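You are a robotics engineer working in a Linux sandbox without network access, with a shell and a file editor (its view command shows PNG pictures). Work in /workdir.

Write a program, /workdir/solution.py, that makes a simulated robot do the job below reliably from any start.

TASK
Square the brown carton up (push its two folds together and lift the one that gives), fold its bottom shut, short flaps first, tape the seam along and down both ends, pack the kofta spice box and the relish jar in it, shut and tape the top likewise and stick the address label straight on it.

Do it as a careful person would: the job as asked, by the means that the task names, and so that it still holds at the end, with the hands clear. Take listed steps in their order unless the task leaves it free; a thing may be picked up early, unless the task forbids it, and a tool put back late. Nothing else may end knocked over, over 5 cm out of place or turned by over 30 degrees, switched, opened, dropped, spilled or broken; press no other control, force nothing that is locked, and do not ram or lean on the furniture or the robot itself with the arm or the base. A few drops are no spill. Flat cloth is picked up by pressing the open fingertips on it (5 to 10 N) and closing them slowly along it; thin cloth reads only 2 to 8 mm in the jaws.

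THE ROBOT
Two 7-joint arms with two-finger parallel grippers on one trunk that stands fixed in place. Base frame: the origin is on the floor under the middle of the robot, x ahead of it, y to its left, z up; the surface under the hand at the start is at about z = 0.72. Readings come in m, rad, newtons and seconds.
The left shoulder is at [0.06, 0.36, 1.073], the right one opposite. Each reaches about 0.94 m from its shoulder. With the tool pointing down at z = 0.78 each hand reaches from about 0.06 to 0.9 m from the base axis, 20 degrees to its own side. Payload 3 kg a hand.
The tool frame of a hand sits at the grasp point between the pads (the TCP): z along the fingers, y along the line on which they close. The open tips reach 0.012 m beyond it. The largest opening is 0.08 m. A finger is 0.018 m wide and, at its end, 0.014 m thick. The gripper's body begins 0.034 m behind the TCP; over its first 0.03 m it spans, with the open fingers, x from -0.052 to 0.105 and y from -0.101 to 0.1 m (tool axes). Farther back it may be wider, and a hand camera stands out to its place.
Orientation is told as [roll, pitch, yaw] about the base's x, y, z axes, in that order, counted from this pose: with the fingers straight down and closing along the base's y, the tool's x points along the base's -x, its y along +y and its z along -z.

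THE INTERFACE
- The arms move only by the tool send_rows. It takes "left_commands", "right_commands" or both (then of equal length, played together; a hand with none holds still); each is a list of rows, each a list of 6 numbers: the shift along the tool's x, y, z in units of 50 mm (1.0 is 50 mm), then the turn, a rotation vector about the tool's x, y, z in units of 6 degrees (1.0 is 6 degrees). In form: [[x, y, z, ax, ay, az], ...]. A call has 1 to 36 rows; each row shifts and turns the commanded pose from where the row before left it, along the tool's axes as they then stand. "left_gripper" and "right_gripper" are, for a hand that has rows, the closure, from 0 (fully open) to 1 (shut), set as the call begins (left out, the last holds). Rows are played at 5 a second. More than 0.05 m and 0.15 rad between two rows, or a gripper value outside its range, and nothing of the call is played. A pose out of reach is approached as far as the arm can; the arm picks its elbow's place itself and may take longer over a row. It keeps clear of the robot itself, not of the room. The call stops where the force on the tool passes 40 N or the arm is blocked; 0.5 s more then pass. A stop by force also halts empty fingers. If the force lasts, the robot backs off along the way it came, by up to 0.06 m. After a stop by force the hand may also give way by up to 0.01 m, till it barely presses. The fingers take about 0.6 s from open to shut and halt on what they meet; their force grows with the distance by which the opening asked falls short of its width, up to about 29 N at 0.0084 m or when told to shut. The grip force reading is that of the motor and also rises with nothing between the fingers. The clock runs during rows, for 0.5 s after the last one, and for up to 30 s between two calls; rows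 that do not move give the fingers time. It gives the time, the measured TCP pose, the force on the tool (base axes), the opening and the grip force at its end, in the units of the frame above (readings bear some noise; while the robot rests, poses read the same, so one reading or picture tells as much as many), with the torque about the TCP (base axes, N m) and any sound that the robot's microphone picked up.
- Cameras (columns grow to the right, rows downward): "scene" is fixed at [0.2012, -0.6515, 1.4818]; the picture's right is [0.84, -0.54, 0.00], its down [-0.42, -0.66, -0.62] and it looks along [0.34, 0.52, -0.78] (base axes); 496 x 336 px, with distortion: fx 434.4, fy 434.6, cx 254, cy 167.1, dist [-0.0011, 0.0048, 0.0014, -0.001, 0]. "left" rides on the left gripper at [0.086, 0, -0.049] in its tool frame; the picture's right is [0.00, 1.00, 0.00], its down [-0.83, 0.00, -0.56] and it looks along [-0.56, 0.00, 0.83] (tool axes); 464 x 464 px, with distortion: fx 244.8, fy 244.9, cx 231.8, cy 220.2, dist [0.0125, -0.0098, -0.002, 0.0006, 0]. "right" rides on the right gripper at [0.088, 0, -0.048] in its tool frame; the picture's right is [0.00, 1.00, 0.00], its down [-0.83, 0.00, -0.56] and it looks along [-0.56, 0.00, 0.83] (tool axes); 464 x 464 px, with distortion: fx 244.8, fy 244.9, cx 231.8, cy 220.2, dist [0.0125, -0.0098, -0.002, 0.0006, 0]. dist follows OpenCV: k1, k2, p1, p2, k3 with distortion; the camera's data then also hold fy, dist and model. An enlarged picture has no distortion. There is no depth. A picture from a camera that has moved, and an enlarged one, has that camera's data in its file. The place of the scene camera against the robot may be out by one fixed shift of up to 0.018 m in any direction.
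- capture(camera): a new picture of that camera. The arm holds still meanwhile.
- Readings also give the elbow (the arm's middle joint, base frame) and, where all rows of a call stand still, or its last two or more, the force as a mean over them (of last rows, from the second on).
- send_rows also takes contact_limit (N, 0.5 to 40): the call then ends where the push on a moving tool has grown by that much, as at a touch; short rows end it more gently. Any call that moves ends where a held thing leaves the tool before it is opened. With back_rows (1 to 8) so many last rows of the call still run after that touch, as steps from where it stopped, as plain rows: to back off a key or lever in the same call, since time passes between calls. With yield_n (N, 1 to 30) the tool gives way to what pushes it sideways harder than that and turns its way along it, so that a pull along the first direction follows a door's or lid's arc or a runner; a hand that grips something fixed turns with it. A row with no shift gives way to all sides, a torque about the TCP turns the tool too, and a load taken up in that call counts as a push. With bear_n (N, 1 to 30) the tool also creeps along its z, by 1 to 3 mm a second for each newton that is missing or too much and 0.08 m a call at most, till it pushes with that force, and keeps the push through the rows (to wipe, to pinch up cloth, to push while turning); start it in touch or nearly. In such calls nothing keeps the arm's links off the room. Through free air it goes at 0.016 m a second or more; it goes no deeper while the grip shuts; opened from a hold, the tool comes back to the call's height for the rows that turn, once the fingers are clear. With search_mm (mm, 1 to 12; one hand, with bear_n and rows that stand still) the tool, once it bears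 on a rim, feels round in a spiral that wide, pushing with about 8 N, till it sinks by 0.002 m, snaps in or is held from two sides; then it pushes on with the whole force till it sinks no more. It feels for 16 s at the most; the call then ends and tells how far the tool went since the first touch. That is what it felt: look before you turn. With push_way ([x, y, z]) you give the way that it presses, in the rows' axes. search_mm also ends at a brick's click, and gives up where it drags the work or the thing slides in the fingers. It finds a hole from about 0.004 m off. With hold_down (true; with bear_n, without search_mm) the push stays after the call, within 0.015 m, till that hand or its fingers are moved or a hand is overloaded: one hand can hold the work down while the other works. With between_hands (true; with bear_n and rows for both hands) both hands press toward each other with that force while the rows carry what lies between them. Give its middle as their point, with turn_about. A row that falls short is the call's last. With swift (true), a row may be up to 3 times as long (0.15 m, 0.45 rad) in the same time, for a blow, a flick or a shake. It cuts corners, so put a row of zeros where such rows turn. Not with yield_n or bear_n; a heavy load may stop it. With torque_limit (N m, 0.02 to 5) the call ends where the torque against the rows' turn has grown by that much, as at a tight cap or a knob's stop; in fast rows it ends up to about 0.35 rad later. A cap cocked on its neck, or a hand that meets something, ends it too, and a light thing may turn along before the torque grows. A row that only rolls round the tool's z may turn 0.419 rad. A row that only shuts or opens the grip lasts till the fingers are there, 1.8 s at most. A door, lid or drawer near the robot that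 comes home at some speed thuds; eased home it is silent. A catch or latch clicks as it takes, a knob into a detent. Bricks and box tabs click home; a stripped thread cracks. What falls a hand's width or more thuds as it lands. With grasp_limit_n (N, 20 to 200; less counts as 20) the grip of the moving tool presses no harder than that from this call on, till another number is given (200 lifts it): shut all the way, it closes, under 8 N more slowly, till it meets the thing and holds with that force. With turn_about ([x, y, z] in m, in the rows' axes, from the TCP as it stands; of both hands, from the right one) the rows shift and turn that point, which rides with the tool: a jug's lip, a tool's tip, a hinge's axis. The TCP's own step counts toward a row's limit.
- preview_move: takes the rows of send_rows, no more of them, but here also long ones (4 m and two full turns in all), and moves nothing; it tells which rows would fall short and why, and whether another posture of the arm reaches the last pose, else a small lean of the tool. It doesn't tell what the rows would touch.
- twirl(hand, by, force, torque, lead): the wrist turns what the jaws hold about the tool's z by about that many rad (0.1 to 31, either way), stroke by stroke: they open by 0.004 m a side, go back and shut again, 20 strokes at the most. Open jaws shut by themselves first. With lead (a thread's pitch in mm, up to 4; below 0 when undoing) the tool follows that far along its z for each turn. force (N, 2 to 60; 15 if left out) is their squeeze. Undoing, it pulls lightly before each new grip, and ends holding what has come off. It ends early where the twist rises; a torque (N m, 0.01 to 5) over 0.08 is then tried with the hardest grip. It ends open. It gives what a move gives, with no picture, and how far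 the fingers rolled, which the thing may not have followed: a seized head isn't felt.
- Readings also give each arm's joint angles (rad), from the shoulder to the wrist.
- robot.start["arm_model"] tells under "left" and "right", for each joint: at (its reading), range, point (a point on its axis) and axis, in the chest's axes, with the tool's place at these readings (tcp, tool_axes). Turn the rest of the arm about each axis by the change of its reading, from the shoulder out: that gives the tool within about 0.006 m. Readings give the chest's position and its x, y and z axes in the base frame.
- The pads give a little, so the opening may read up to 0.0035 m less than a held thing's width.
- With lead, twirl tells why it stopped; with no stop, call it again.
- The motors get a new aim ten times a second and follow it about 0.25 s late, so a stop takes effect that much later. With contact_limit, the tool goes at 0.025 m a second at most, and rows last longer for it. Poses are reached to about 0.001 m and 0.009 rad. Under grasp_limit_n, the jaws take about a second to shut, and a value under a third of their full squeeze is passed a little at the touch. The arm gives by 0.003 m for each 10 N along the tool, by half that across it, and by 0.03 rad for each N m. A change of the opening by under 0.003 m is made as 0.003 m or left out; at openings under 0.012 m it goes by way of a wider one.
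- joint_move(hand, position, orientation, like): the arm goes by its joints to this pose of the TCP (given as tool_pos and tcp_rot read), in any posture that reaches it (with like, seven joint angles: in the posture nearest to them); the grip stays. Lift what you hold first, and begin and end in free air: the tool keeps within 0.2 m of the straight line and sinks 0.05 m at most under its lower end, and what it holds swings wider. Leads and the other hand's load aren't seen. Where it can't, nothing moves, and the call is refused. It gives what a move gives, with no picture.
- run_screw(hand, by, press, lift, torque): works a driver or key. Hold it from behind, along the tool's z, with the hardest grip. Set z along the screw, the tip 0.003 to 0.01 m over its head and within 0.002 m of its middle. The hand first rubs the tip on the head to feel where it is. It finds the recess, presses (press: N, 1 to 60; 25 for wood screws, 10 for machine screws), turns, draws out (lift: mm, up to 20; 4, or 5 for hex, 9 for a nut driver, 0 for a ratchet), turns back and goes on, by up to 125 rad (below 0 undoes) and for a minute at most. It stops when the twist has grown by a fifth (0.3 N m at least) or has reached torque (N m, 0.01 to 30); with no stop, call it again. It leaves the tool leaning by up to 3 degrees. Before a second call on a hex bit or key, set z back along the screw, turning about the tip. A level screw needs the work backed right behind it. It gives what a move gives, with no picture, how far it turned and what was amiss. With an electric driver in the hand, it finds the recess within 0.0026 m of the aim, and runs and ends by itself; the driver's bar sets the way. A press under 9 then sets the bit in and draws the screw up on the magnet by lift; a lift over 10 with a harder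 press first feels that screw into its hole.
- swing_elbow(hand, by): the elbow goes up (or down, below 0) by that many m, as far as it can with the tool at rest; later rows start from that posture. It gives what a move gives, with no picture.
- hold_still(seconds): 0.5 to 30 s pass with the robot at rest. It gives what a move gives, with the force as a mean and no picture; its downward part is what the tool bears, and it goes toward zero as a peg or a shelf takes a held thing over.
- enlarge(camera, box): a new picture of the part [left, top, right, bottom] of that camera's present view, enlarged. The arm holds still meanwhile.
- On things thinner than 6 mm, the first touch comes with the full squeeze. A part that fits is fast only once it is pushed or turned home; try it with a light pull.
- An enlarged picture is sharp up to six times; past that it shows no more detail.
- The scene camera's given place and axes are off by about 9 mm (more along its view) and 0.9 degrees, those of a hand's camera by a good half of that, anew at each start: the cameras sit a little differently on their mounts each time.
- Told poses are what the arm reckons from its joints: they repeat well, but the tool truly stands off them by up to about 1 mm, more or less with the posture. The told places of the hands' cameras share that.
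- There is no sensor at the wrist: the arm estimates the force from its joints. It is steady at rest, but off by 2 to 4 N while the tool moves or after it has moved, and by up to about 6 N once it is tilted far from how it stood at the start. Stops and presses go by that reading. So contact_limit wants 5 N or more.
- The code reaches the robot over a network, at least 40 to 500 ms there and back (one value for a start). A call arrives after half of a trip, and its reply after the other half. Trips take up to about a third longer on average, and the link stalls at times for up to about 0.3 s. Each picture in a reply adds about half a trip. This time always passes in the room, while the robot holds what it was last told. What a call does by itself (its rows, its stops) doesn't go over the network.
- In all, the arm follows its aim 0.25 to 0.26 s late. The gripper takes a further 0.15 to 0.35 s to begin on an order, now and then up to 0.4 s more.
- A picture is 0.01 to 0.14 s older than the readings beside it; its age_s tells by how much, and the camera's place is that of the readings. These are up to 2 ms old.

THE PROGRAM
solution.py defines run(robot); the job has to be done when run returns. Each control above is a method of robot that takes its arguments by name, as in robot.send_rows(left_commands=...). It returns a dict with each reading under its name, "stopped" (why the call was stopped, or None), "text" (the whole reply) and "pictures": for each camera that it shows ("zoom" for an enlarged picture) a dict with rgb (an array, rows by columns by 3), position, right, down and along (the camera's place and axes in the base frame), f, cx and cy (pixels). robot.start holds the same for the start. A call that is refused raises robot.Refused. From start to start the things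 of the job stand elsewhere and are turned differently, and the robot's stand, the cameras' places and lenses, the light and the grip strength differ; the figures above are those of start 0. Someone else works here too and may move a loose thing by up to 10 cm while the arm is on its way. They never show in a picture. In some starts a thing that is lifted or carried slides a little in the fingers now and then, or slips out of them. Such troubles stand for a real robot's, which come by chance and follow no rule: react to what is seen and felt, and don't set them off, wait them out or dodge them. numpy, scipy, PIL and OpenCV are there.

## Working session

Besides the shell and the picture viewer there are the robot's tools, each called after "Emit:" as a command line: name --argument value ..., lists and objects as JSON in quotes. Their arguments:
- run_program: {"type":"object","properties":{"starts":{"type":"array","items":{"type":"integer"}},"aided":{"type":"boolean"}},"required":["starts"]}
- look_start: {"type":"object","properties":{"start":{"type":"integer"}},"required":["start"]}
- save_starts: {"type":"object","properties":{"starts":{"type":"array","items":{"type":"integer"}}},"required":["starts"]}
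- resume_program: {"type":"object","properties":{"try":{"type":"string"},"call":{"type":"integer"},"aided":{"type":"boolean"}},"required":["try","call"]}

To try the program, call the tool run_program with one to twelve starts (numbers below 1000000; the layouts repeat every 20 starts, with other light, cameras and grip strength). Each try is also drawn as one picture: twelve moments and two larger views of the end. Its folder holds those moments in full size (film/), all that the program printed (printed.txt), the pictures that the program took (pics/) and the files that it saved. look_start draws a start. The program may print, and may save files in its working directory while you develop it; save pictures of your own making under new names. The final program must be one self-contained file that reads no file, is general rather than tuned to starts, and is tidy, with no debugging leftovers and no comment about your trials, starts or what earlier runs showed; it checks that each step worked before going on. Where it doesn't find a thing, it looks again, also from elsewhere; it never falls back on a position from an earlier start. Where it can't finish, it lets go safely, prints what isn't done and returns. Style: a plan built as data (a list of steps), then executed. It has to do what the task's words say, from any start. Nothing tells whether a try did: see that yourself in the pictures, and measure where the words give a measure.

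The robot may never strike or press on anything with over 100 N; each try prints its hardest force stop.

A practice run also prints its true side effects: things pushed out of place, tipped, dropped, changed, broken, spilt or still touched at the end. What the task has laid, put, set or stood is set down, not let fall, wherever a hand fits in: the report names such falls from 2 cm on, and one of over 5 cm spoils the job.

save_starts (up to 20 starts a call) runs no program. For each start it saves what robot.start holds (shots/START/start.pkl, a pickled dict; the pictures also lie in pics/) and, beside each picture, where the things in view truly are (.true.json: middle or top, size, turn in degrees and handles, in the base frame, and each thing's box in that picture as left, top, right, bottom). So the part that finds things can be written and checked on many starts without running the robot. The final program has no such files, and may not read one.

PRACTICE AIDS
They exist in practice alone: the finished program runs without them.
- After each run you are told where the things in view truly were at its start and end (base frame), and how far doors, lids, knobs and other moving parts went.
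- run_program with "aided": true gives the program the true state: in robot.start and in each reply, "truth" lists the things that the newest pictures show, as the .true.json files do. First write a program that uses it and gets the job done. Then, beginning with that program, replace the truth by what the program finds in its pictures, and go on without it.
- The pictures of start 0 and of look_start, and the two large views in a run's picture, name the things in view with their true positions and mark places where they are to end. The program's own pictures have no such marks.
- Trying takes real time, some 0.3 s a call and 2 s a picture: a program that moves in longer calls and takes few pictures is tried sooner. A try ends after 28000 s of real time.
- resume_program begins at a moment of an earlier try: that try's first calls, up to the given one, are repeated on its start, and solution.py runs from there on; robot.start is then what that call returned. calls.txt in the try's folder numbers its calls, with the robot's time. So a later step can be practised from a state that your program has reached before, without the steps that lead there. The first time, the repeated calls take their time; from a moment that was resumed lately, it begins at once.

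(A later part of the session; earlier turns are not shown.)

```bash
cd /workdir/dev && cat src/c_view.py src/d_things.py
```

```text
# ---------------------------------------------------------------- pictures

class View:
    """An undistorted hand-camera picture, with colours relative to the table's grey."""

    def __init__(self, picture, mount, grey=None):
        self.focal = vec(picture["f"], picture.get("fy", picture["f"]))
        self.middle = vec(picture["cx"], picture["cy"])
        lens = np.array([[self.focal[0], 0, self.middle[0]], [0, self.focal[1], self.middle[1]], [0, 0, 1]])
        rgb = cv2.undistort(np.ascontiguousarray(picture["rgb"]), lens, np.asarray(picture.get("dist", np.zeros(5))))
        self.size = vec(*rgb.shape[1::-1])
        self.told_place = np.asarray(picture["position"], float)
        self.told_axes = np.column_stack([picture["right"], picture["down"], picture["along"]])
        self.mount = mount
        self.grey = self.commonest_grey(rgb) if grey is None else grey
        self.rgb = rgb.astype(np.float32) / self.grey.astype(np.float32)
        r, g, b = np.moveaxis(cv2.GaussianBlur(self.rgb, (0, 0), 0.9) + 0.02, -1, 0)
        self.redness, self.yellowness, self.light = np.log(r / g), np.log(g / b), (r + g + b) / 3
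        self.free = np.ones(r.shape, bool)          # not hidden by the hand or anything in it

    @staticmethod
    def commonest_grey(rgb):
        pixels = cv2.blur(rgb, (5, 5))[:290:3, ::3].reshape(-1, 3).astype(float) + 1
        pixels = pixels[(np.ptp(pixels, axis=1) < 0.26 * pixels.max(1)) & (pixels[:, 0] < 1.1 * pixels[:, 2])]
        grey = np.median(pixels, axis=0)
        return np.median(pixels[np.abs(pixels / grey - 1).max(1) < 0.25], axis=0)

    def camera(self, mount=None):
        mount = self.mount if mount is None else mount
        return self.told_place + self.told_axes @ mount[:3], self.told_axes @ Rotation.from_rotvec(mount[3:]).as_matrix()

    def project(self, points, mount=None):
        place, axes = self.camera(mount)
        local = (points - place) @ axes
        return self.middle + self.focal * local[..., :2] / np.maximum(local[..., 2:], 0.01)

    def silhouette(self, faces, grow=0):
        mask = np.zeros(self.light.shape, np.uint8)
        for face in faces:
            if ((face - self.told_place) @ self.told_axes[:, 2]).min() > 0.015:
                cv2.fillConvexPoly(mask, np.rint(self.project(face) * 16).astype(np.int32), 1, shift=4)
        if grow:
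            mask = (cv2.dilate if grow > 0 else cv2.erode)(mask, np.ones((2 * abs(grow) + 1,) * 2, np.uint8))
        return mask > 0

    def hide(self, blocks):
        self.free &= ~self.silhouette([face for block in blocks for face in block.faces()], 3)

    def sample(self, image, points):
        """The image's values at points in space; NaN where the view doesn't show them."""
        pixels = np.clip(self.project(points), -9, 9999).astype(np.float32)
        shown = np.where(self.free, image, np.nan).astype(np.float32)
        return cv2.remap(shown, pixels[..., 0], pixels[..., 1], cv2.INTER_LINEAR, borderValue=np.nan)

    def share(self, mask, faces):
        """The part of the faces' picture that the mask covers."""
        region = self.silhouette(faces) & self.free
        return mask[region].mean() if region.sum() > 12 else np.nan

    @property
    def neutral(self):
        return (np.abs(self.redness) < 0.08) & (np.abs(self.yellowness) < 0.11)

    @property
    def table(self):
        return self.neutral & (self.light > 0.6) & (self.light < 1.3)

    @property
    def card(self):
        return (self.redness > 0.11) & (self.redness < 0.31) & (self.yellowness > 0.14) & (self.yellowness < 0.46)

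    @property
    def brown(self):
        return (self.redness > 0.1) & (self.redness < 0.65) & (self.yellowness > 0.12)

    @property
    def yellow(self):
        glare = (self.light > 1.4) & (self.yellowness > 0.33)
        return (self.redness > -0.05) & (self.redness < 0.55) & ((self.yellowness > 0.56) & (self.light > 0.75) | glare)

    @property
    def red(self):
        return (self.redness > 0.42) & (self.yellowness < 0.45 * self.redness)

    @property
    def white(self):
        return (self.light > 1.5) & (np.abs(self.redness) < 0.15) & (np.abs(self.yellowness) < 0.2)

    @property
    def pale(self):
        return (self.light > 1.22) & (np.abs(self.redness) < 0.13) & (np.abs(self.yellowness) < 0.22)

    @property
    def warm(self):
        return (self.redness > 0.09) & (self.redness + self.yellowness > 0.18)

    @property
    def warmth(self):
        return self.rgb[..., 0] - self.rgb[..., 2]


class Outline(NamedTuple):
    """How a thing stands out: its faces from its parameters, and (signal, inside, outside) from a view."""
    faces: Callable
    contrast: Callable


class EdgeMatch:
    """Points on an outline's silhouette, each paired with the nearest fitting edge in one view."""

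    def __init__(self, view, outline, values, reach):
        self.view, self.outline = view, outline
        faces = outline.faces(values)
        covered = view.silhouette(faces)
        ends, parts, normals, first = [], [], [], 0
        for face in faces:
            corners = view.project(face)
            for k, corner in enumerate(corners):
                step = corners[(k + 1) % len(face)] - corner
                length = np.linalg.norm(step)
                if 1.5 < length < 1500:
                    normal = vec(step[1], -step[0]) / length
                    normal *= np.sign(normal @ (corner - corners.mean(0)))
                    count = max(1, int(length / 5))
                    parts += list((np.arange(count) + 0.5) / count)
                    ends += [(first + k, first + (k + 1) % len(face))] * count
                    normals += [normal] * count
            first += len(face)
        self.ends, self.parts = np.array(ends, int).reshape(-1, 2), np.array(parts)[:, None]
        self.normals = np.array(normals).reshape(-1, 2)
        self.targets = view.project(self.points(faces))
        self.keep((self.targets > 4).all(1) & (self.targets < view.size - 5).all(1))
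        self.keep(~self.look(covered, vec(1.8))[:, 0] & ~self.look(covered, vec(4))[:, 0]
                  & self.look(view.free, vec(-3, 3)).all(1))
        self.expected = len(self.parts)

        signal, inside, outside = outline.contrast(view)
        steps = np.arange(-reach - 1, reach + 1.1, 0.5)
        fall = -gaussian_filter1d(self.look(signal, steps), 1.6, axis=1, order=1, mode="nearest")
        fits = self.look(inside & view.free, steps - 2.5) & self.look(outside & view.free, steps + 2.5)
        fits &= (fall > np.roll(fall, 1, 1)) & (fall >= np.roll(fall, -1, 1)) & (np.abs(steps) <= reach) & (fall > 0.008)
        best = np.clip(np.argmax(fits * fall / (1 + np.abs(steps) / reach), axis=1), 1, len(steps) - 2)
        before, peak, after = (fall[np.arange(len(best)), best + k] for k in (-1, 0, 1))
        offsets = steps[best] + 0.25 * (after - before) / np.maximum(2 * peak - before - after, 1e-9)
        self.targets = self.targets + self.normals * offsets[:, None]
        self.keep(fits.any(1))

    def keep(self, chosen):
        self.ends, self.parts, self.normals, self.targets = (
            a[chosen] for a in (self.ends, self.parts, self.normals, self.targets))

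    def look(self, image, steps):
        pixels = self.targets[:, None] + self.normals[:, None] * steps[None, :, None]
        return map_coordinates(image, [pixels[..., 1], pixels[..., 0]], order=int(image.dtype != bool), mode="nearest")

    def points(self, faces):
        corners = np.concatenate(faces)
        return corners[self.ends[:, 0]] * (1 - self.parts) + corners[self.ends[:, 1]] * self.parts

    def misses(self, faces, mount=None):
        return ((self.view.project(self.points(faces), mount) - self.targets) * self.normals).sum(1)


def fit_outline(views, outline, guess, spread, reaches=(12, 7, 4, 2.5, 2.5)):
    """Parameters that lay the outline on the views' edges, and the part of it that found its edge."""
    guess, spread = np.asarray(guess, float), np.asarray(spread, float)
    steps = np.zeros(len(guess))
    for reach in reaches:
        matches = [EdgeMatch(view, outline, guess + steps * spread, reach) for view in views]

        def misses(s):
            faces = outline.faces(guess + s * spread)
            return np.concatenate([match.misses(faces) for match in matches] + [s])
        result = least_squares(misses, steps, loss="cauchy", f_scale=reach / 4, max_nfev=8)
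        steps = result.x
    found = (np.abs(result.fun[:-len(steps)]) < 1.2).sum()
    return guess + steps * spread, found / max(20, sum(match.expected for match in matches))


def fit_mount(views, things):
    """The camera's offset on its mount (shift, turn) that makes its views of the things agree."""
    spread = np.concatenate([vec(0.005, 0.005, 0.005, 0.008, 0.008, 0.008)] + [vec(0.05, 0.05, 20)] * len(things))
    guess = np.concatenate([views[0].mount] + [place for _, place in things])
    steps = np.zeros(len(guess))
    for reach in (12, 8, 5, 3, 2.5):
        values = guess + steps * spread
        for view in views:
            view.mount = values[:6]
        matches = [[EdgeMatch(view, outline, place, reach) for view in views]
                   for (outline, _), place in zip(things, values[6:].reshape(-1, 3))]

        def misses(s):
            trial = guess + s * spread
            shapes = [outline.faces(place) for (outline, _), place in zip(things, trial[6:].reshape(-1, 3))]
            return np.concatenate([m.misses(faces, trial[:6]) for row, faces in zip(matches, shapes) for m in row] + [s])
        steps = least_squares(misses, steps, loss="cauchy", f_scale=reach / 4, max_nfev=8).x
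    for view in views:
        view.mount = (guess + steps * spread)[:6]
    return views[0].mount


class Chart:
    """A grid over a level area, to lay views on."""

    def __init__(self, xs, ys, cell):
        self.cell = cell
        self.grid = np.stack(np.meshgrid(np.arange(*xs, cell), np.arange(*ys, cell), [0.0], indexing="ij"), -1)[:, :, 0]

    def mean(self, views, colour, z):
        """How much of the colour the views show on the level z; NaN where none shows it."""
        layers = np.array([view.sample(colour(view), self.grid + Z * z) for view in views])
        count = np.isfinite(layers).sum(0)
        return np.where(count > 0, np.nansum(layers, 0) / np.maximum(count, 1), np.nan)

    def best_place(self, chart, faces, yaws, rim=0.008):
        """The place where the flat shape is best filled and least surrounded by the charted colour."""
        half = int((max(np.abs(face[:, :2]).max() for face in faces(Place(0, 0))) * 1.5 + rim) / self.cell)
        chart = np.nan_to_num(chart.astype(np.float32), nan=0.25)
        best = (-np.inf, None)
        for yaw in yaws:
            shape = np.zeros((2 * half + 1,) * 2, np.uint8)
            for face in faces(Place(0, 0, yaw)):
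                cv2.fillConvexPoly(shape, np.rint((face[:, 1::-1] / self.cell + half) * 16).astype(np.int32), 1, shift=4)
            ring = cv2.dilate(shape, np.ones((3, 3), np.uint8), iterations=int(np.ceil(rim / self.cell))) - shape
            score = cv2.filter2D(chart, -1, (shape / shape.sum() - 0.7 * ring / ring.sum()).astype(np.float32),
                                 borderType=cv2.BORDER_REPLICATE)
            top = np.unravel_index(score.argmax(), score.shape)
            if score[top] > best[0]:
                best = (score[top], Place(*self.grid[top][:2], yaw))
        return best[1], best[0]


# ---------------------------------------------------------------- shapes of the things

OPEN, SHUT = (0, 0, 0, 0), (90, 90, 90, 90)      # flap angles: right side, far end, left side, near end
GUN_ROLLER = vec(0.1412, -0.0502, 0)             # gun axes: handle to nose, towards the blade, up when it lies
GUN_ROLL = vec(0.036, 0.009, 0)
GUN_HANDLE = ((-0.153, -0.019), (-0.0282, -0.0062), (-0.015, 0.015))
GUN_Z, ROLLER_RADIUS, ROLL_RADIUS, HUB_RADIUS, ROLL_HALF = TABLE + 0.029, 0.0123, 0.0535, 0.037, 0.025
LEAFLET_WIDTH, LEAFLET_HEIGHT, LEAFLET_LEAN = 0.42, 0.32, 35


def hand_blocks(pose, opening=0.0, whole=True):
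    """The gripper, and with `whole` its camera and wrist too, as boxes."""
    gap = opening / 2
    spans = [((-0.02, 0.02), (-0.102, 0.102), (-0.105 if whole else -0.06, -0.034))]
    for s in (-1, 1):
        spans += [((-0.01, 0.01), sorted((s * gap, s * (gap + 0.015))), (-0.008, TIP)),
                  ((-0.011, 0.011), sorted((s * (gap + 0.002), s * (gap + 0.027))), (-0.036, -0.008))]
    if whole:
        spans += [((-0.052, -0.02), (-0.017, 0.017), (-0.08, -0.045)), ((0.078, 0.115), (-0.016, 0.016), (-0.083, -0.05)),
                  ((0.02, 0.09), (-0.01, 0.01), (-0.13, -0.083)), ((-0.046, 0.046), (-0.046, 0.046), (-0.27, -0.105))]
    return [Block.spanning(pose.p, pose.R, *span) for span in spans]


def tube_faces(origin, along, across, tube, shear, lower, upper):
    """Both faces of the four walls and eight flaps; the origin is the middle of the first wall's inner face."""
    slant = WIDTH * (along * cos(shear) + across * sin(shear))
    start = origin - along * LENGTH / 2
    ring = [start, start + along * LENGTH, start + along * LENGTH + slant, start + slant, start]
    sense = np.cross(along, across)
    faces = []
    for k in range(4):
        span = ring[k + 1] - ring[k]
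        way = unit(span)
        out = np.cross(way, sense)
        half = HEIGHT / 2 - SHORT_DROP * (k % 2)
        gap = way * (0.003 if k % 2 else 0.001)
        middle = ring[k] + out * CARD / 2
        for side in (-CARD / 2, CARD / 2):
            faces.append(quad(middle + out * side - tube * half, span, tube * 2 * half))
            for end, angle in ((-tube, lower[k]), (tube, upper[k])):
                normal = out * cos(angle) + end * sin(angle)
                faces.append(quad(middle + end * half + gap + normal * side, span - 2 * gap,
                                  FLAP * (end * cos(angle) - out * sin(angle))))
    return faces


def lying_faces(values):
    """The carton on a long wall: that wall's place, then how far it is opened."""
    place = Place(*values[:3])
    shear = values[3] if len(values) > 3 else 2.0
    return tube_faces(place.at(z=TABLE + CARD), place.along, Z, place.across, shear, OPEN, OPEN)


def standing_faces(values, rim):
    """The carton with its upper hinges at `rim`: place, angle between the walls, the four upper flaps."""
    place, shear = Place(*values[:3]), values[3]
    origin = place.at(-WIDTH / 2 * cos(shear), -WIDTH / 2 * sin(shear), rim - HEIGHT / 2)
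    return tube_faces(origin, place.along, place.across, Z, shear, OPEN if rim == RIM_INVERTED else SHUT, values[4:8])


def label_faces(values, z=LABEL_Z):
    place = Place(*values[:3])
    return [quad(place.at(-LABEL_LENGTH / 2, -LABEL_WIDTH / 2, z), place.along * LABEL_LENGTH, place.across * LABEL_WIDTH)]


def leaflet_faces(place):
    """The leaflet's foot, as it shows on a chart of the table."""
    return [quad(place.at(0, -LEAFLET_WIDTH / 2), place.across * LEAFLET_WIDTH, place.along * 0.04)]


def lid_faces(values):
    return [disc(vec(values[0], values[1], TABLE + JAR_HEIGHT - drop), JAR_RADIUS - inset)
            for drop, inset in ((0, 0.001), (0.006, 0), (0.012, 0))]


def gun_faces(centre, axes):
    """The gun's red parts: handle and hub."""
    hub = centre + disc(GUN_ROLL + Z * ROLL_HALF, HUB_RADIUS, 28) @ axes.T
    return Block.spanning(centre, axes, *GUN_HANDLE).faces() + [hub]


def blocks_of(name, place):
    """A thing on the table (of the carton, its flat state) as boxes to keep clear of."""
    if name == "carton":
        return [Block.standing(place, (-0.112, 0.262), (-0.127, 0.127), (0, 0.013))]
    if name == "jar":
        return [Block.standing(place.shifted(0, 0, yaw), (-0.026, 0.026), (-0.014, 0.014), (0, JAR_HEIGHT))
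                for yaw in (0, 60, 120)]
    if name == "box":
        return [Block(place.at(z=TABLE + BOX_SIZE[2] / 2), place.axes, BOX_SIZE / 2)]
    if name == "gun":
        roll = place.shifted(*GUN_ROLL[:2])
        return ([Block.standing(roll.shifted(0, 0, yaw), (-0.054, 0.054), (-0.023, 0.023), (0, 0.058)) for yaw in (0, 45, 90, 135)]
                + [Block.standing(place, *GUN_HANDLE[:2], (0, 0.045)), Block.standing(place, (0.08, 0.155), (-0.063, -0.015), (0, 0.056))])
    if name == "label":
        return [Block.standing(place, (-0.033, 0.086), (-0.06, 0.06), (0, 0.075)),
                Block.standing(place, (-0.057, -0.033), (-0.038, 0.038), (0.06, 0.076))]
    axes = turn(place.across, LEAFLET_LEAN) @ place.axes
    return [Block.spanning(place.at(), axes, (0, 0.05), (-LEAFLET_WIDTH / 2, LEAFLET_WIDTH / 2), (0, LEAFLET_HEIGHT))]


def block_faces(name, place):
    return [face for block in blocks_of(name, place) for face in block.faces()]


def card_contrast(view):
    return view.warmth, view.brown, view.neutral


def filled(mask, size):
    return cv2.morphologyEx(mask.astype(np.uint8), cv2.MORPH_CLOSE, np.ones((size, size), np.uint8)) > 0


LYING = Outline(lying_faces, card_contrast)
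LABEL = Outline(label_faces, lambda v: (v.rgb.min(2), v.white, ~v.white))
JAR = Outline(lid_faces, lambda v: (v.rgb[..., 1] - v.rgb[..., 2], v.yellow, ~v.yellow))
BOX = Outline(lambda values: block_faces("box", Place(*values)), lambda v: (v.warmth, v.warm, v.neutral))
GUN = Outline(lambda values: gun_faces(Place(*values).at(z=GUN_Z), Place(*values).axes),
              lambda v: (v.rgb[..., 0] - 2 * v.rgb[..., 1] + 0.8 * v.rgb[..., 2], v.red, ~v.red))


class Looks(NamedTuple):
    """How to search for a thing: its shape and colour, the level that shows it, the yaws it may have."""
    faces: Callable
    colour: Callable
    z: float
    yaws: range
    least_score: float
    outline: Outline = None


LOOKS = {
    "carton": Looks(lying_faces, lambda v: v.card, TABLE + 0.008, range(-140, -39, 4), 0.5, LYING),
    "label": Looks(label_faces, lambda v: filled(v.white, 7), LABEL_Z, range(-60, 61, 6), 0.45, LABEL),
    "leaflet": Looks(leaflet_faces, lambda v: filled(v.pale & v.free, 25), TABLE + 0.01, range(-24, 25, 2), 0.3),
    "jar": Looks(lid_faces, lambda v: v.yellow, TABLE + JAR_HEIGHT - 0.003, range(1), 0.45, JAR),
    "box": Looks(BOX.faces, lambda v: filled(v.warm, 7), TABLE + 0.03, range(0, 180, 10), 0.45, BOX),
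    "gun": Looks(GUN.faces, lambda v: v.red, TABLE + 0.05, range(-90, 91, 5), 0.45, GUN),
}


def find(name, views, near=None, others=(), roughly=False):
    """The thing's place in the views, leaving the faces of other things aside; None if it isn't there."""
    looks = LOOKS[name]
    large = name in ("carton", "leaflet")
    span = 0.42 if large or name == "gun" else 0.2
    xs, ys = ((0.15, 1.05), (-0.95, 0.65)) if near is None else np.add.outer(near[:2], (-span, span))
    chart = Chart(xs, ys, 0.006 if large else 0.003)
    colour = chart.mean(views, lambda v: looks.colour(v) & ~v.silhouette(others, 1), looks.z)
    for _ in range(4):
        place, score = chart.best_place(colour, looks.faces, looks.yaws)
        if score < looks.least_score:
            break
        if roughly or looks.outline is None:
            return place
        values, found = fit_outline(views, looks.outline, place, (0.02, 0.02, 10), (7, 4, 2.5, 2.5))
        if found > 0.4:
            return Place(*values)
        colour[np.hypot(chart.grid[..., 0] - place.x, chart.grid[..., 1] - place.y) < 0.035] = 0
    return None


def find_table(views):
    """The table's front left corner, with `along` pointing away from the front edge."""
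    chart = Chart((0.2, 0.8), (-0.7, 0.75), 0.004)
    grey = chart.mean(views, lambda v: v.table, TABLE)
    points, grey = chart.grid[np.isfinite(grey)], grey[np.isfinite(grey)]

    def sharpest_rise(positions, values):
        bins = ((positions - positions.min()) / chart.cell).astype(int)
        profile = np.bincount(bins, values) / np.maximum(np.bincount(bins), 20)
        rise = gaussian_filter1d(profile, 2, order=1, mode="nearest") * (np.cumsum(profile) < 8)
        return rise.max(), positions.min() + chart.cell * (rise.argmax() + 0.5)

    (_, front), yaw = max((sharpest_rise(points @ heading(yaw), grey), yaw) for yaw in np.arange(-12, 12.1, 0.5))
    strip = np.abs(points @ heading(yaw) - front - 0.16) < 0.14
    _, left = sharpest_rise(points[strip] @ heading(yaw - 90), grey[strip])
    return Place(*(heading(yaw) * front + heading(yaw - 90) * left)[:2], yaw)
```

```bash
cd /workdir/dev && cat src/f_poses.py src/h_scene.py
```

```text
# ---------------------------------------------------------------- where the hands go

GUN_GRIP = Pose(vec(-0.032, -0.0172, -0.003), FINGERS_DOWN)      # the hand, in the gun's axes


def pitched(way, pitch):
    """Tool axes with the fingers pointing that way and down by the pitch, one above the other."""
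    return hand_axes(np.cross(Z, way), -way, 90 - pitch)


def squaring(flat, angle, push, lift=0.0):
    """The fingertips at the two folds of the carton when it is opened by the angle."""
    base = flat.shifted(np.interp(angle, (30, 50, 90), (0, 0.04, 0.085)))
    behind = CARD * sin(angle)
    if angle > 45:                                               # the rising wall must miss the left gripper
        behind = max(behind, 0.038 + CARD * sin(angle) - (0.059 - CARD * cos(angle)) * cos(angle) / sin(angle))
    low = np.interp(angle, (15, 30, 50), (0.003, 0.0045, 0.006))
    left = base.at(push - LENGTH / 2 - behind, 0, TABLE + low)
    right = base.at(LENGTH / 2 + WIDTH * cos(angle) - push, 0, TABLE + CARD + WIDTH * sin(angle) + lift)
    return [Pose(point - R @ vec(-0.009, 0, TIP), R)
            for point, R in ((left, hand_axes(-flat.along, lean=5)), (right, hand_axes(flat.along, lean=4)))]


def roof_pinch(lying, shear):
    """The left hand round the edge of the lying carton's uppermost bottom flap."""
    edge = lying.at(WIDTH * cos(shear), -HEIGHT / 2 - FLAP, TABLE + 1.5 * CARD + WIDTH * sin(shear))
    R = pitched(lying.across, 45)
    return Pose(edge + R @ vec(0, 0.011, 0.010), R)


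def lifted_by_roof(pinch, lying):
    """The way up from there, on which the carton swings round to hang."""
    return [Pose(pinch.p + (Z + lying.across * 0.6) * rise, pitched(lying.across, pitch))
            for rise, pitch in ((0.08, 45), (0.12, 55), (0.15, 75), (0.15, 90))]


def side_pinch(carton, side):
    """The left hand round an upright long flap of the inverted carton."""
    return Pose(carton.at(0, side * SIDE_HINGE, RIM_INVERTED + FLAP - 0.011), hand_axes(-carton.along))


class Flap(NamedTuple):
    """An upper flap: the middle of its hinge and the way out of the carton."""
    hinge: np.ndarray
    out: np.ndarray

    @classmethod
    def long(cls, carton, rim, side):
        return cls(carton.at(0, side * SIDE_HINGE, rim), carton.across * side)

    @classmethod
    def short(cls, carton, rim, end):
        return cls(carton.at(end * END_HINGE, 0, rim - SHORT_DROP), carton.along * end)

    def on_edge(self, angle, R, push=0.0015):
        """The fingertips' end face on the flap's edge."""
        way, _ = flap_ways(self.out, angle)
        return tip_at(self.hinge + way * FLAP + self.out * CARD / 2 + R[:, 2] * push, R)

    def on_face(self, angle, radius, R, face=1, gap=0.0):
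        """A fingertip on the flap's outer (1) or inner (-1) face."""
        way, normal = flap_ways(self.out, angle)
        return touching(self.hinge + way * radius + face * normal * (CARD / 2 + gap), face * normal, R)

    def beside_edge(self, angle, gap=0.0):
        """The side of the upright fingers against the flap's edge."""
        way, _ = flap_ways(self.out, angle)
        return Pose(self.hinge + way * FLAP + self.out * (0.011 + gap), hand_axes(self.out))


def gun_on(carton, rim, along, up, pitch, grip=GUN_GRIP):
    """The right hand when the gun's roller is at that place over the seam, its handle raised by the pitch."""
    nose = carton.along * cos(pitch) - Z * sin(pitch)
    axes = np.column_stack([nose, np.cross(-carton.across, nose), -carton.across])
    return Pose(carton.at(along, 0, rim + up) + axes @ (grip.p - GUN_ROLLER), axes @ grip.R)


def gun_blocks(hand, grip=GUN_GRIP):
    """The gun in the hand, as boxes."""
    axes = hand.R @ grip.R.T
    origin = hand.p - axes @ grip.p - axes @ (Z * GUN_Z)
    return [Block(origin + axes @ b.centre, axes @ b.axes, b.half) for b in blocks_of("gun", Place(0, 0))]


def squeezing(pivot, roll, push):
    """Both hands, nearly level, pressing on the long walls at the pivot (a place and its height)."""
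    place, z = pivot
    up = turn(place.across, roll) @ Z
    poses = []
    for out, slant in ((place.across, 8 + roll / 6), (-place.across, 8)):
        fingers = -out * cos(slant) - up * sin(slant)
        camera = up * cos(slant) - out * sin(slant)
        R = np.column_stack([camera, np.cross(fingers, camera), fingers])
        poses.append(tip_at(place.at(z=z) + out * (SIDE - push + 0.009 * abs(sin(slant))), R))
    return poses


def quarter_turn(start, end, corner, push=0.006):
    """The squeezed carton turned by 90 degrees, its lowest edge (along, below the pivot) just over the table."""
    pairs = [squeezing(start, -90, push)]
    for angle in np.linspace(0, 90, 16):
        place = Place(*(vec(*start[0]) + (vec(*end[0]) - start[0]) * angle / 90))
        pairs.append(squeezing((place, TABLE + 0.01 + corner[0] * sin(angle) + corner[1] * cos(angle)), angle - 90, push))
    return pairs + [squeezing(end, 0, push)]


def flip_turns(carton, goal):
    """Start, end and lowest edge of the two quarter turns that bring the inverted carton upright at the goal."""
    midway = goal._replace(yaw=min(goal.yaw, 12))
    return [((carton.shifted(-0.035), TABLE + 0.13), (midway.shifted(0.04), TABLE + END + 0.035), (END + 0.035, 0.13)),
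            ((midway.shifted(0.002), TABLE + END + 0.02), (goal.shifted(0.02), TABLE + 0.087), (0.087, END + 0.02))]


def upright_grasps(name, place):
    """Ways to take the jar or the box with the fingers straight down."""
    if name == "jar":
        return [Pose(place.at(z=TABLE + 0.055), hand_axes(heading(yaw))) for yaw in range(0, 360, 20)]
    return [Pose(place.at(along, 0, TABLE + 0.037), hand_axes(place.along * end))
            for along in (0, -0.015, 0.015) for end in (1, -1)]


def packing_grasp(name, place, camera_way, floor=0.0):
    """The hand on the jar or the box, leaning so that it can reach the carton's floor."""
    ahead, z, lean = (0.0, 0.052, 37) if name == "jar" else (0.005, 0.033, 34)
    return Pose(place.at(z=TABLE + floor + z) + camera_way * ahead, hand_axes(camera_way, lean=-lean))


def packing_grasps(name, place):
    ways = [heading(yaw) for yaw in range(0, 360, 20)] if name == "jar" else [place.along, -place.along]
    return [packing_grasp(name, place, way) for way in ways]


# ---------------------------------------------------------------- room to work in

@lru_cache
def hand_shape(opening):
    return np.concatenate([block.points() for block in hand_blocks(Pose(np.zeros(3), np.eye(3)), opening)])


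def hand_points(poses, opening=0.0):
    return np.concatenate([pose.p + hand_shape(opening) @ pose.R.T for pose in poses])


def face_points(faces):
    u, v = np.reshape(np.meshgrid(*[np.linspace(0, 1, 14)] * 2), (2, -1, 1))
    return np.concatenate([face[0] + u * (face[1] - face[0]) + v * (face[3] - face[0]) for face in faces])


def underside(*clouds):
    """The lowest of the points over each bit of the table."""
    points = np.concatenate(clouds)
    points = points[np.argsort(points[:, 2])]
    _, first = np.unique(np.floor(points[:, :2] / 0.012) @ (1, 1000), return_index=True)
    return points[first]


def placed(points, place):
    return place.at(z=0) + points @ place.axes.T


def clearance(points, blocks):
    """The least gap between the points and the blocks, up to 0.05."""
    low, high = points.min(0), points.max(0)
    near = [b for b in blocks if np.linalg.norm(b.centre - np.clip(b.centre, low, high)) < np.linalg.norm(b.half) + 0.05]
    return min([0.05] + [block.distance(points).min() for block in near])


def reach_margin(hand, poses):
    """How far the poses stay within the arm's reach and the wrist's turn; below zero where they don't."""
    margins = []
    for pose in poses:
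        stretch = np.linalg.norm(pose.p - pose.R[:, 2] * 0.21 - SHOULDER[hand])
        twist = twist_and_lean(hand, pose)[0] - yaw_of(pose.p - SHOULDER[hand]) - (45 if hand == "right" else -45)
        margins += [stretch - 0.3, 0.775 - stretch, (155 - abs(twist)) / 1000]
    return min(margins)


def squaring_room():
    """What the hands and the carton sweep through while it is squared and stood up, in the flat carton's axes."""
    flat = Place(0, 0)
    lying = flat.shifted(0.085)
    pinch = roof_pinch(lying, 88)
    hands = [pose for angle in (2, 15, 30, 50, 90) for pose in squaring(flat, angle, -0.01)]
    return underside(hand_points(hands + [pinch, pinch.moved(-Y * 0.045)], 0.056),
                     face_points(lying_faces(flat) + lying_faces((*lying, 110)) + lying_faces((*lying, 137))))


def standing_room():
    return underside(face_points(standing_faces((0, 0, 0, 75, *OPEN), RIM_INVERTED)),
                     face_points(standing_faces((0, 0, -35, 90, *OPEN), RIM_INVERTED)))


def taping_extremes(carton, rim):
    return [gun_on(carton, rim, *way) for way in ((0.14, -0.06, 92), (-0.133, 0, 38), (-0.133, -0.06, 58))]


def working_room(yaw):
    """The same for all that is done to the carton at its working place, which has that yaw."""
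    carton = Place(0, 0, yaw)
    hands = [pose for turning in flip_turns(carton, carton) for pair in quarter_turn(*turning, -0.015)[1::4] for pose in pair]
    guns = taping_extremes(carton, RIM_UPRIGHT)
    return underside(hand_points(hands, 0.048), hand_points(guns, 0.022),
                     face_points(standing_faces((*carton, 90, *OPEN), RIM_INVERTED)),
                     *[block.points() for pose in guns for block in gun_blocks(pose)])

# ---------------------------------------------------------------- what is where

KEEPER = {"carton": "right", "gun": "right", "leaflet": "right", "label": "left", "jar": "left", "box": "left"}
PARK = {"left": Pose(vec(0.40, 0.25, 1.08), hand_axes(heading(135))),
        "right": Pose(vec(0.45, -0.52, 1.08), hand_axes(heading(-135)))}
ASIDE = Pose(vec(0.3, 0.68, 1.1), hand_axes(-X))       # the left hand, while the right works on its side


class Job:
    """The arms, and what their cameras have shown so far."""

    def __init__(self, robot):
        self.arms = Arms(robot)
        self.mounts = {hand: np.zeros(6) for hand in HANDS}
        self.greys = dict.fromkeys(HANDS)
        self.table = None
        self.places, self.shapes = {}, {}          # of the things on the table
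        self.spots = {}                            # where the carton is to be squared, stood up and worked on
        self.needed = None                         # points of the room that this takes
        self.rim, self.shear = RIM_INVERTED, 2.0
        self.gun_grip = GUN_GRIP
        self.held = None                           # the hand that holds something, and a pose to set it down in

    @property
    def carton(self):
        return self.places["carton"]

    def note(self, name, place, shape=None):
        self.places[name], self.shapes[name] = place, shape or blocks_of(name, place)

    def blocks_besides(self, *names):
        return [block for name, shape in self.shapes.items() if name not in names for block in shape]

    def table_margin(self, points):
        """How far the points lie inside the table's front and left edges."""
        return (((points - self.table.at()) @ self.table.axes)[..., :2] * (1, -1)).min()

    def look(self, hand):
        view = View(self.arms.picture(hand), self.mounts[hand], self.greys[hand])
        self.greys[hand] = view.grey
        for each in HANDS:
            view.hide(hand_blocks(self.arms.pose(each), self.arms.width(each), whole=each != hand))
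        return view

    def look_from(self, hand, pose):
        self.arms.fly(hand, pose, rest=1)
        return self.look(hand)

    def seek(self, name, views=(), near=None, roughly=False):
        """Finds a thing in the views; failing that, from one lookout after another."""
        hand = KEEPER[name]
        side = 1 if hand == "left" else -1
        lookouts = [viewpoint(vec(x, y * side - 0.1, 1.17), vec(x + 0.12, y * side - 0.1, TABLE), 0)
                    for x, y in ((0.36, 0.2), (0.58, 0.2), (0.55, 0.42), (0.36, 0.42))]
        others = [face for block in self.blocks_besides(name) for face in block.faces()]
        place = find(name, views, near, others, roughly) if views else None
        for lookout in lookouts:
            if place is None:
                self.arms.rise()
                self.arms.fly_both([lookout if each == hand else PARK[each] for each in HANDS], rest=1)
                place = find(name, [self.look(hand)], None, others, roughly)
        if place is None:
            raise Trouble(f"the {name} is nowhere to be seen")
        self.note(name, place)
        return place

    def watch(self, target):
        """A view of the target from either side."""
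        self.arms.rise(height=target[2] + 0.12)
        self.arms.fly_both([Pose(target + heading(yaw) * 0.17 + Z * 0.23, hand_axes(heading(yaw))) for yaw in (135, -105)],
                           grips=(0, 0), rest=1)
        return [self.look(hand) for hand in HANDS]

    def measure_lying(self, guess, shear):
        """Places the carton that lies on its side; returns how far it is opened."""
        views = self.watch(guess.at(z=TABLE + 0.17))
        values, found = max((fit_outline(views, LYING, (*guess, start), (0.03, 0.03, 10, 15), (20, 12, 7, 4, 2.5))
                             for start in (shear, 55, 20)), key=lambda fit: fit[1])
        if found < 0.3:
            raise Trouble("the carton doesn't lie as expected")
        self.note("carton", Place(*values[:3]), [Block.standing(Place(*values[:3]), (-0.115, 0.15), (-0.127, 0.127), (0, 0.16))])
        return values[3]

    def measure_standing(self, flaps, shear=88, guess=None):
        """Places the standing carton; returns the angle between its walls and the angles of its upper flaps."""
        guess = guess or self.carton
        views = self.watch(guess.at(z=self.rim))
        outline = Outline(lambda values: standing_faces(values, self.rim), card_contrast)
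        spread = (0.02, 0.02, 8, 8 if shear < 85 else 1.5, 10, 10, 10, 10)
        values, found = fit_outline(views, outline, (*guess, shear, *flaps), spread)
        if found < 0.5:
            chart = Chart(guess.x + vec(-0.3, 0.3), guess.y + vec(-0.3, 0.3), 0.005)
            rough, _ = chart.best_place(chart.mean(views, lambda v: v.card, self.rim - 0.02) ** 2,
                                        lambda p: [quad(p.at(-END, -SIDE), p.along * 2 * END, p.across * 2 * SIDE)],
                                        guess.yaw + np.arange(-40, 41, 8))
            values, found = max((values, found), fit_outline(views, outline, (*rough, shear, *flaps), spread,
                                                             (30, 20, 12, 7, 4, 2.5)), key=lambda fit: fit[1])
        if found < 0.3:
            raise Trouble("the carton doesn't stand as expected")
        place, half = Place(*values[:3]), SIDE + FLAP * sin(max(0, -min(flaps)))
        self.note("carton", place, [Block.standing(place, (-END, END), (-half, half), (0, self.rim + FLAP - TABLE))])
        return values[3], values[4:]


def survey(job):
    """Finds all things, and from several views of two of them, how the cameras sit on their mounts."""
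    arms = job.arms
    job.shapes.clear()
    arms.fly_both([viewpoint(vec(0.42, y, 1.2), vec(0.56, y, TABLE), 0) for y in (0.12, -0.4)], grips=(0, 0), rest=1)
    views = {hand: [job.look(hand)] for hand in HANDS}
    carton = job.seek("carton", views["left"] + views["right"], roughly=True)
    label = job.seek("label", views["left"], roughly=True)
    for hand, side, target in (("right", 1, carton.at(0.075)), ("left", -1, (carton.at(-0.1) + label.at()) / 2)):
        target[0] = min(target[0], 0.66)
        for yaw, offset in ((0, vec(-0.12, 0.02, 0.33)), (90, vec(-0.03, -0.11, 0.36)), (160, vec(0.06, -0.05, 0.36))):
            views[hand].append(job.look_from(hand, viewpoint(target + offset * (1, side, 1), target, yaw * side)))
        arms.fly(hand, PARK[hand])
        job.mounts[hand] = fit_mount(views[hand], [(LYING, carton), (LABEL, label)])
    job.table = find_table(views["left"] + views["right"])
    for name in ("carton", "label", "gun", "leaflet", "jar", "box"):
        job.seek(name, views["left"] + views["right"] if name == "leaflet" else views[KEEPER[name]])
```

```bash
cd /workdir/dev && cat src/j_room.py src/k_erect.py
```

```text
# ---------------------------------------------------------------- steps: making room

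def choose_spots(job):
    """Picks the places where the carton is squared, stood up and worked on: in reach and clear of what must stay."""
    fixed = job.blocks_besides("carton", "jar", "box")
    flat, sweep = job.carton, squaring_room()
    sheet = underside(face_points(lying_faces(Place(0, 0))))

    def for_squaring(place):
        left, right = zip(*[squaring(place, angle, 0) for angle in (2, 90, 137)])
        pinch = roof_pinch(place.shifted(0.085), 88)
        reach = min(reach_margin("left", [*left[:2], pinch, lifted_by_roof(pinch, place)[-1]]), reach_margin("right", right))
        support = job.table_margin(np.array([place.at(along, -HEIGHT / 2) for along in (-0.12, 0.27)])) - 0.02
        way = clearance(placed(sheet, Place(*(vec(*place) + flat) / 2)), fixed) + 0.012
        return min(clearance(placed(sweep, place), fixed), reach, support, way, 0.015) - 0.03 * place.distance(flat)

    def for_standing(place):
        reach = reach_margin("left", [side_pinch(place, 1).raised(0.05), side_pinch(place, -1)])
        support = job.table_margin(place.at()) - 0.14
        return min(clearance(placed(stand, place), fixed), reach, support, 0.025) - 0.02 * place.distance(work)

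    def for_working(place):
        reach = reach_margin("right", taping_extremes(place, RIM_INVERTED) + taping_extremes(place, RIM_UPRIGHT))
        support = job.table_margin(place.at()) - 0.12
        room = clearance(place.at(z=0) + rooms[place.yaw], fixed)
        return min(room, reach, support, 0.02) - 0.0004 * place.yaw - 0.02 * abs(place.y + 0.16)

    rooms, stand = {yaw: working_room(yaw) for yaw in (15, 20, 25, 30)}, standing_room()
    work = max((Place(*p) for p in product(np.arange(0.45, 0.6, 0.01), np.arange(-0.25, -0.07, 0.015), rooms)), key=for_working)
    job.spots = {
        "square": max((flat.shifted(*shift) for shift in product(np.arange(-8, 9) * 0.015, np.arange(-12, 4) * 0.015)), key=for_squaring),
        "stand": max((Place(x, y, -90) for x, y in product(np.arange(0.44, 0.62, 0.02), np.arange(-0.24, 0, 0.02))), key=for_standing),
        "work": work}
    job.needed = underside(placed(sweep, job.spots["square"]), placed(sheet, flat), placed(stand, job.spots["stand"]),
                           placed(sheet, Place(*(vec(*job.spots["square"]) + flat) / 2)), work.at(z=0) + rooms[work.yaw])


def grasp_margin(job, name, hand, pose):
    """The room and reach that a hand has to spare when it takes the thing in that pose."""
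    reach = reach_margin(hand, [pose, pose.raised(0.2)])
    return reach if reach < -0.01 else min(reach, 0.025, clearance(hand_points([pose], 0.08), job.blocks_besides(name)))


def best_grasp(job, name, hand, poses):
    def worth(pose):
        twist = twist_and_lean(hand, pose)[0] - (60 if hand == "right" else -70)
        return grasp_margin(job, name, hand, pose) - 0.00004 * abs(twist) - 0.1 * np.linalg.norm(pose.p - job.places[name].at())
    return max(poses, key=worth)


def handy(job, name, place):
    """The margin with which the right hand can take the thing from that place for packing."""
    return max(grasp_margin(job, name, "right", pose) for pose in packing_grasps(name, place)[::3 if name == "jar" else 1])


def take(job, name, hand, grasps, opening, thickness):
    """Looks at the thing from just above, takes it and lifts it. Returns the grasp."""
    arms = job.arms
    for _ in range(4):
        place = job.places[name]
        pose = best_grasp(job, name, hand, grasps(place))
        arms.rise(hand)
        arms.fly(hand, pose.at_height(1.03), pose.raised(0.14), grip=1 - opening / 0.08, rest=1)
        seen = job.seek(name, [job.look(hand)], near=place)
        if seen.distance(place) < 0.015 and abs(wrap(seen.yaw - place.yaw, 180)) < 10:
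            break
    pose = min(grasps(seen), key=lambda other: np.abs(other.R - pose.R).sum() + 10 * np.linalg.norm(other.p - pose.p))
    arms.rise(hand, height=pose.p[2] + 0.14)
    arms.fly(hand, pose.raised(0.06), grip=1 - opening / 0.08)
    if arms.go(hand, pose, rest=1, contact_limit=12):
        raise Trouble(f"the hand met something on its way down to the {name}")
    job.held = (hand, pose)
    arms.go(hand, grip=1, rest=4)
    if abs(arms.width(hand) - thickness) > 0.005:
        raise Trouble(f"the {name} is not properly between the fingers")
    del job.shapes[name]
    arms.go(hand, pose.raised(0.03), step=0.015)
    arms.rise(hand, height=0.98, step=0.03)
    return pose


def set_down(job, hand, pose, opening):
    """Lowers what the hand holds until it stands, and lets go."""
    arms = job.arms
    arms.go(hand, pose.raised(0.02), step=0.03)
    arms.go(hand, pose.raised(-0.002), contact_limit=8)
    arms.go(hand, grip=1 - opening / 0.08, rest=4)
    job.held = None


def relocate(job, name, keep_clear):
    """The left hand moves the jar or the box off the points, if it can to where the right hand gets at it."""
    others = job.blocks_besides(name)

    def freedom(place):
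        points = np.concatenate([block.points(0.03) for block in blocks_of(name, place)])
        return min(clearance(keep_clear, blocks_of(name, place)), clearance(points, others), job.table_margin(points), 0.025)

    spots = [Place(*p) for p in product(np.arange(0.34, 0.72, 0.03), np.arange(0.0, 0.46, 0.03), (0,) if name == "jar" else (0, 45, 90, 135))]
    spots = [spot for spot in spots if freedom(spot) > 0.02] or [max(spots, key=freedom)]
    grasp = take(job, name, "left", lambda place: upright_grasps(name, place), 0.08, THICKNESS[name])
    start = job.places[name]

    def releases(spot):
        turns = [turn(Z, spot.yaw - start.yaw + yaw) for yaw in range(0, 360, 60 if name == "jar" else 180)]
        return [Pose(spot.at() + T @ (grasp.p - start.at()), T @ grasp.R) for T in turns]

    def worth(spot):
        room = max(grasp_margin(job, name, "left", pose) for pose in releases(spot))
        return 3 * min(room, 0.012) + np.clip(handy(job, name, spot), 0, 0.02) - 0.02 * spot.distance(start)

    spot = max(spots, key=worth)
    job.places[name] = spot
    pose = best_grasp(job, name, "left", releases(spot))
    job.arms.fly("left", pose.at_height(0.98), step=0.035)
    job.held = ("left", pose)
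    set_down(job, "left", pose, 0.08)
    job.arms.go("left", pose.raised(0.14), rest=1)
    job.seek(name, [job.look("left")], near=spot)
    job.arms.rise("left")


def clear_room(job):
    """Puts the jar and the box aside where they stand in the way."""
    choose_spots(job)
    for name in ("jar", "box"):
        if clearance(job.needed, job.shapes[name]) < 0.012:
            relocate(job, name, job.needed)
    job.arms.fly("left", PARK["left"])

# ---------------------------------------------------------------- steps: erecting the carton

def find_flat(job):
    middle = job.carton.at(0.075)
    middle[0] = min(middle[0], 0.68)
    job.arms.rise()
    view = job.look_from("right", viewpoint(middle + vec(-0.11, 0, 0.36), middle, 0))
    return job.seek("carton", [view], near=job.carton)


def slide_flat(job):
    """Drags the flat carton, under the right fingertips, to where there is room to square it."""
    arms = job.arms
    for _ in range(3):
        before, flat = job.carton, find_flat(job)
        if flat.distance(before) > 0.03:
            clear_room(job)
        goal = job.spots["square"]
        if flat.distance(goal) < 0.008:
            return
        press = tip_at(flat.at(0.075, 0, TABLE + 2 * CARD), hand_axes(-flat.across))
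        arms.fly("right", press.raised(0.12), press.raised(0.02), grip=0)
        arms.go("right", press.raised(-0.003), step=0.006, rest=1)
        arms.go("right", press.moved(goal.at() - flat.at()).raised(-0.003), step=0.012, rest=1)
        job.note("carton", goal)
    raise Trouble("the flat carton doesn't follow the fingers")


def square_up(job):
    """Pushes the two folds together, lifts the one that gives and bends it past square, so that it stays."""
    arms, flat = job.arms, job.carton

    def arc(angles):
        return [squaring(flat, angle, np.interp(angle, (4, 12, 20, 30, 45, 90, 105), (0.013, 0.009, 0.006, 0.004, 0.003, 0.003, 0.002)),
                         np.interp(angle, (20, 60, 85, 125, 140), (0, -0.001, -0.003, -0.003, -0.001))) for angle in angles]

    beside = squaring(flat, 2, -0.008)
    arms.fly_both([pose.at_height(0.98) for pose in beside], [pose.raised(0.04) for pose in beside], grips=(0.3, 0.3))
    if arms.go_both(beside, contact_limit=10):
        raise Trouble("a finger came down on the flat carton")
    arms.go_both(*arc([2]), step=0.003, rest=2)
    arms.go_both(*arc(np.arange(3, 20, 1.5)), step=0.006)
    arms.go_both(*arc(np.arange(21, 91, 3)), step=0.01, rest=1)
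    left = arms.aim["left"]
    arms.go("left", left.moved(Z * 0.05 - flat.along * 0.015), left.moved(Z * 0.3 - flat.along * 0.08))
    arms.go("right", *[right for _, right in arc(np.linspace(93, 137, 15))], step=0.01, rest=2)
    arms.go("right", *[squaring(flat, angle, 0.002, 0.001)[1] for angle in np.linspace(133, 88, 12)], step=0.012)
    arms.go("right", arms.aim["right"].moved(flat.along * 0.02 + Z * 0.08))
    job.shear = job.measure_lying(flat.shifted(0.085), 88)
    if job.shear < 70:
        raise Trouble("the carton has not stayed square")


def stand_up(job):
    """Lifts the lying carton by a flap, so that it swings bottom up, and stands it on its top flaps."""
    arms, lying = job.arms, job.carton
    pinch = roof_pinch(lying, job.shear)
    before = pinch.moved(-lying.across * 0.04)
    arms.fly_both([before.raised(0.13), PARK["right"]], (before, None), grips=(0.5, 0))
    arms.go("left", pinch, step=0.015, rest=1)
    arms.go("left", pinch.raised(0.015), grip=1, step=0.003, rest=1)
    if arms.width("left") < 0.0012:
        raise Trouble("the fingers missed the flap")
    rest = side_pinch(job.spots["stand"], 1)
    job.held = ("left", rest)
    arms.go("left", *lifted_by_roof(pinch, lying), step=0.015, spin=5)
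    arms.fly("left", rest.raised(0.04), step=0.02, spin=6)
    set_down(job, "left", rest, 0.032)
    job.rim = RIM_INVERTED
    job.shear, _ = job.measure_standing(OPEN, 77, job.spots["stand"])


def fold_short_flaps_together(job):
    """Both hands fold the bottom's short flaps in at once, which also trues the carton."""
    arms = job.arms
    flaps = [Flap.short(job.carton, RIM_INVERTED, end) for end in (-1, 1)]

    def pushing(angle, gap=0.0):
        radius = np.interp(angle, (20, 45, 90, 120), (0.06, 0.04, 0.029, 0.031))
        return [flap.on_face(angle, radius, hand_axes(flap.out, lean=55), gap=gap) for flap in flaps]

    ready = pushing(0, 0.03)
    arms.fly_both([Pose(pose.p + Z * 0.1 + flap.out * 0.03, hand_axes(flap.out, lean=30)) for pose, flap in zip(ready, flaps)],
                  ready, grips=(1, 1))
    arms.go_both(*map(pushing, np.arange(0, 121, 5)), step=0.01, rest=3)
    arms.go_both(*map(pushing, (95, 70, 40)), step=0.015)
    arms.go_both([arms.aim[hand].moved(Z * 0.05 + flap.out * 0.05) for hand, flap in zip(HANDS, flaps)])
    job.shear, _ = job.measure_standing((0, 60, 0, 60))


def turn_to_work(job):
    """Lifts the carton by a long flap and sets it down where the tape gun can run along it."""
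    arms = job.arms
    pinch, rest = side_pinch(job.carton, -1), side_pinch(job.spots["work"].shifted(0, 0, 180), -1)
    arms.fly_both([pinch.raised(0.07), PARK["right"]], grips=(0.6, 0))
    arms.go("left", pinch, step=0.02)
    arms.go("left", grip=1, rest=4)
    if arms.width("left") < 0.0012:
        raise Trouble("the fingers missed the flap")
    job.held = ("left", rest)
    arms.go("left", pinch.raised(0.03), step=0.012)
    arms.fly("left", rest.raised(0.03), step=0.015, spin=5)
    set_down(job, "left", rest, 0.032)
    job.measure_standing((0, 60, 0, 60), guess=job.spots["work"])


def turn_over(job):
    """Both hands squeeze the carton and turn it upright, in two quarter turns."""
    arms, goal = job.arms, job.spots["work"]
    turns = flip_turns(job.carton, goal)
    ready = squeezing(turns[0][0], -90, -0.015)
    arms.fly_both([pose.raised(0.2) for pose in ready], ready, grips=(0.4, 0.4))
    for start, end, corner in turns:
        first, *turning, last = quarter_turn(start, end, corner)
        arms.go_both(squeezing(start, -90, -0.015))
        arms.go_both(first, step=0.006, rest=1)
        arms.go_both(*turning, step=0.018, spin=7)
        arms.go_both(last, step=0.004, rest=1)
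        arms.go_both(squeezing(end, 0, -0.015), step=0.01)
    job.rim = RIM_UPRIGHT
    arms.go_both([arms.aim[hand].moved(Z * 0.2 + goal.across * side * 0.03) for hand, side in zip(HANDS, (1, -1))])
    job.measure_standing(OPEN, guess=goal)
```

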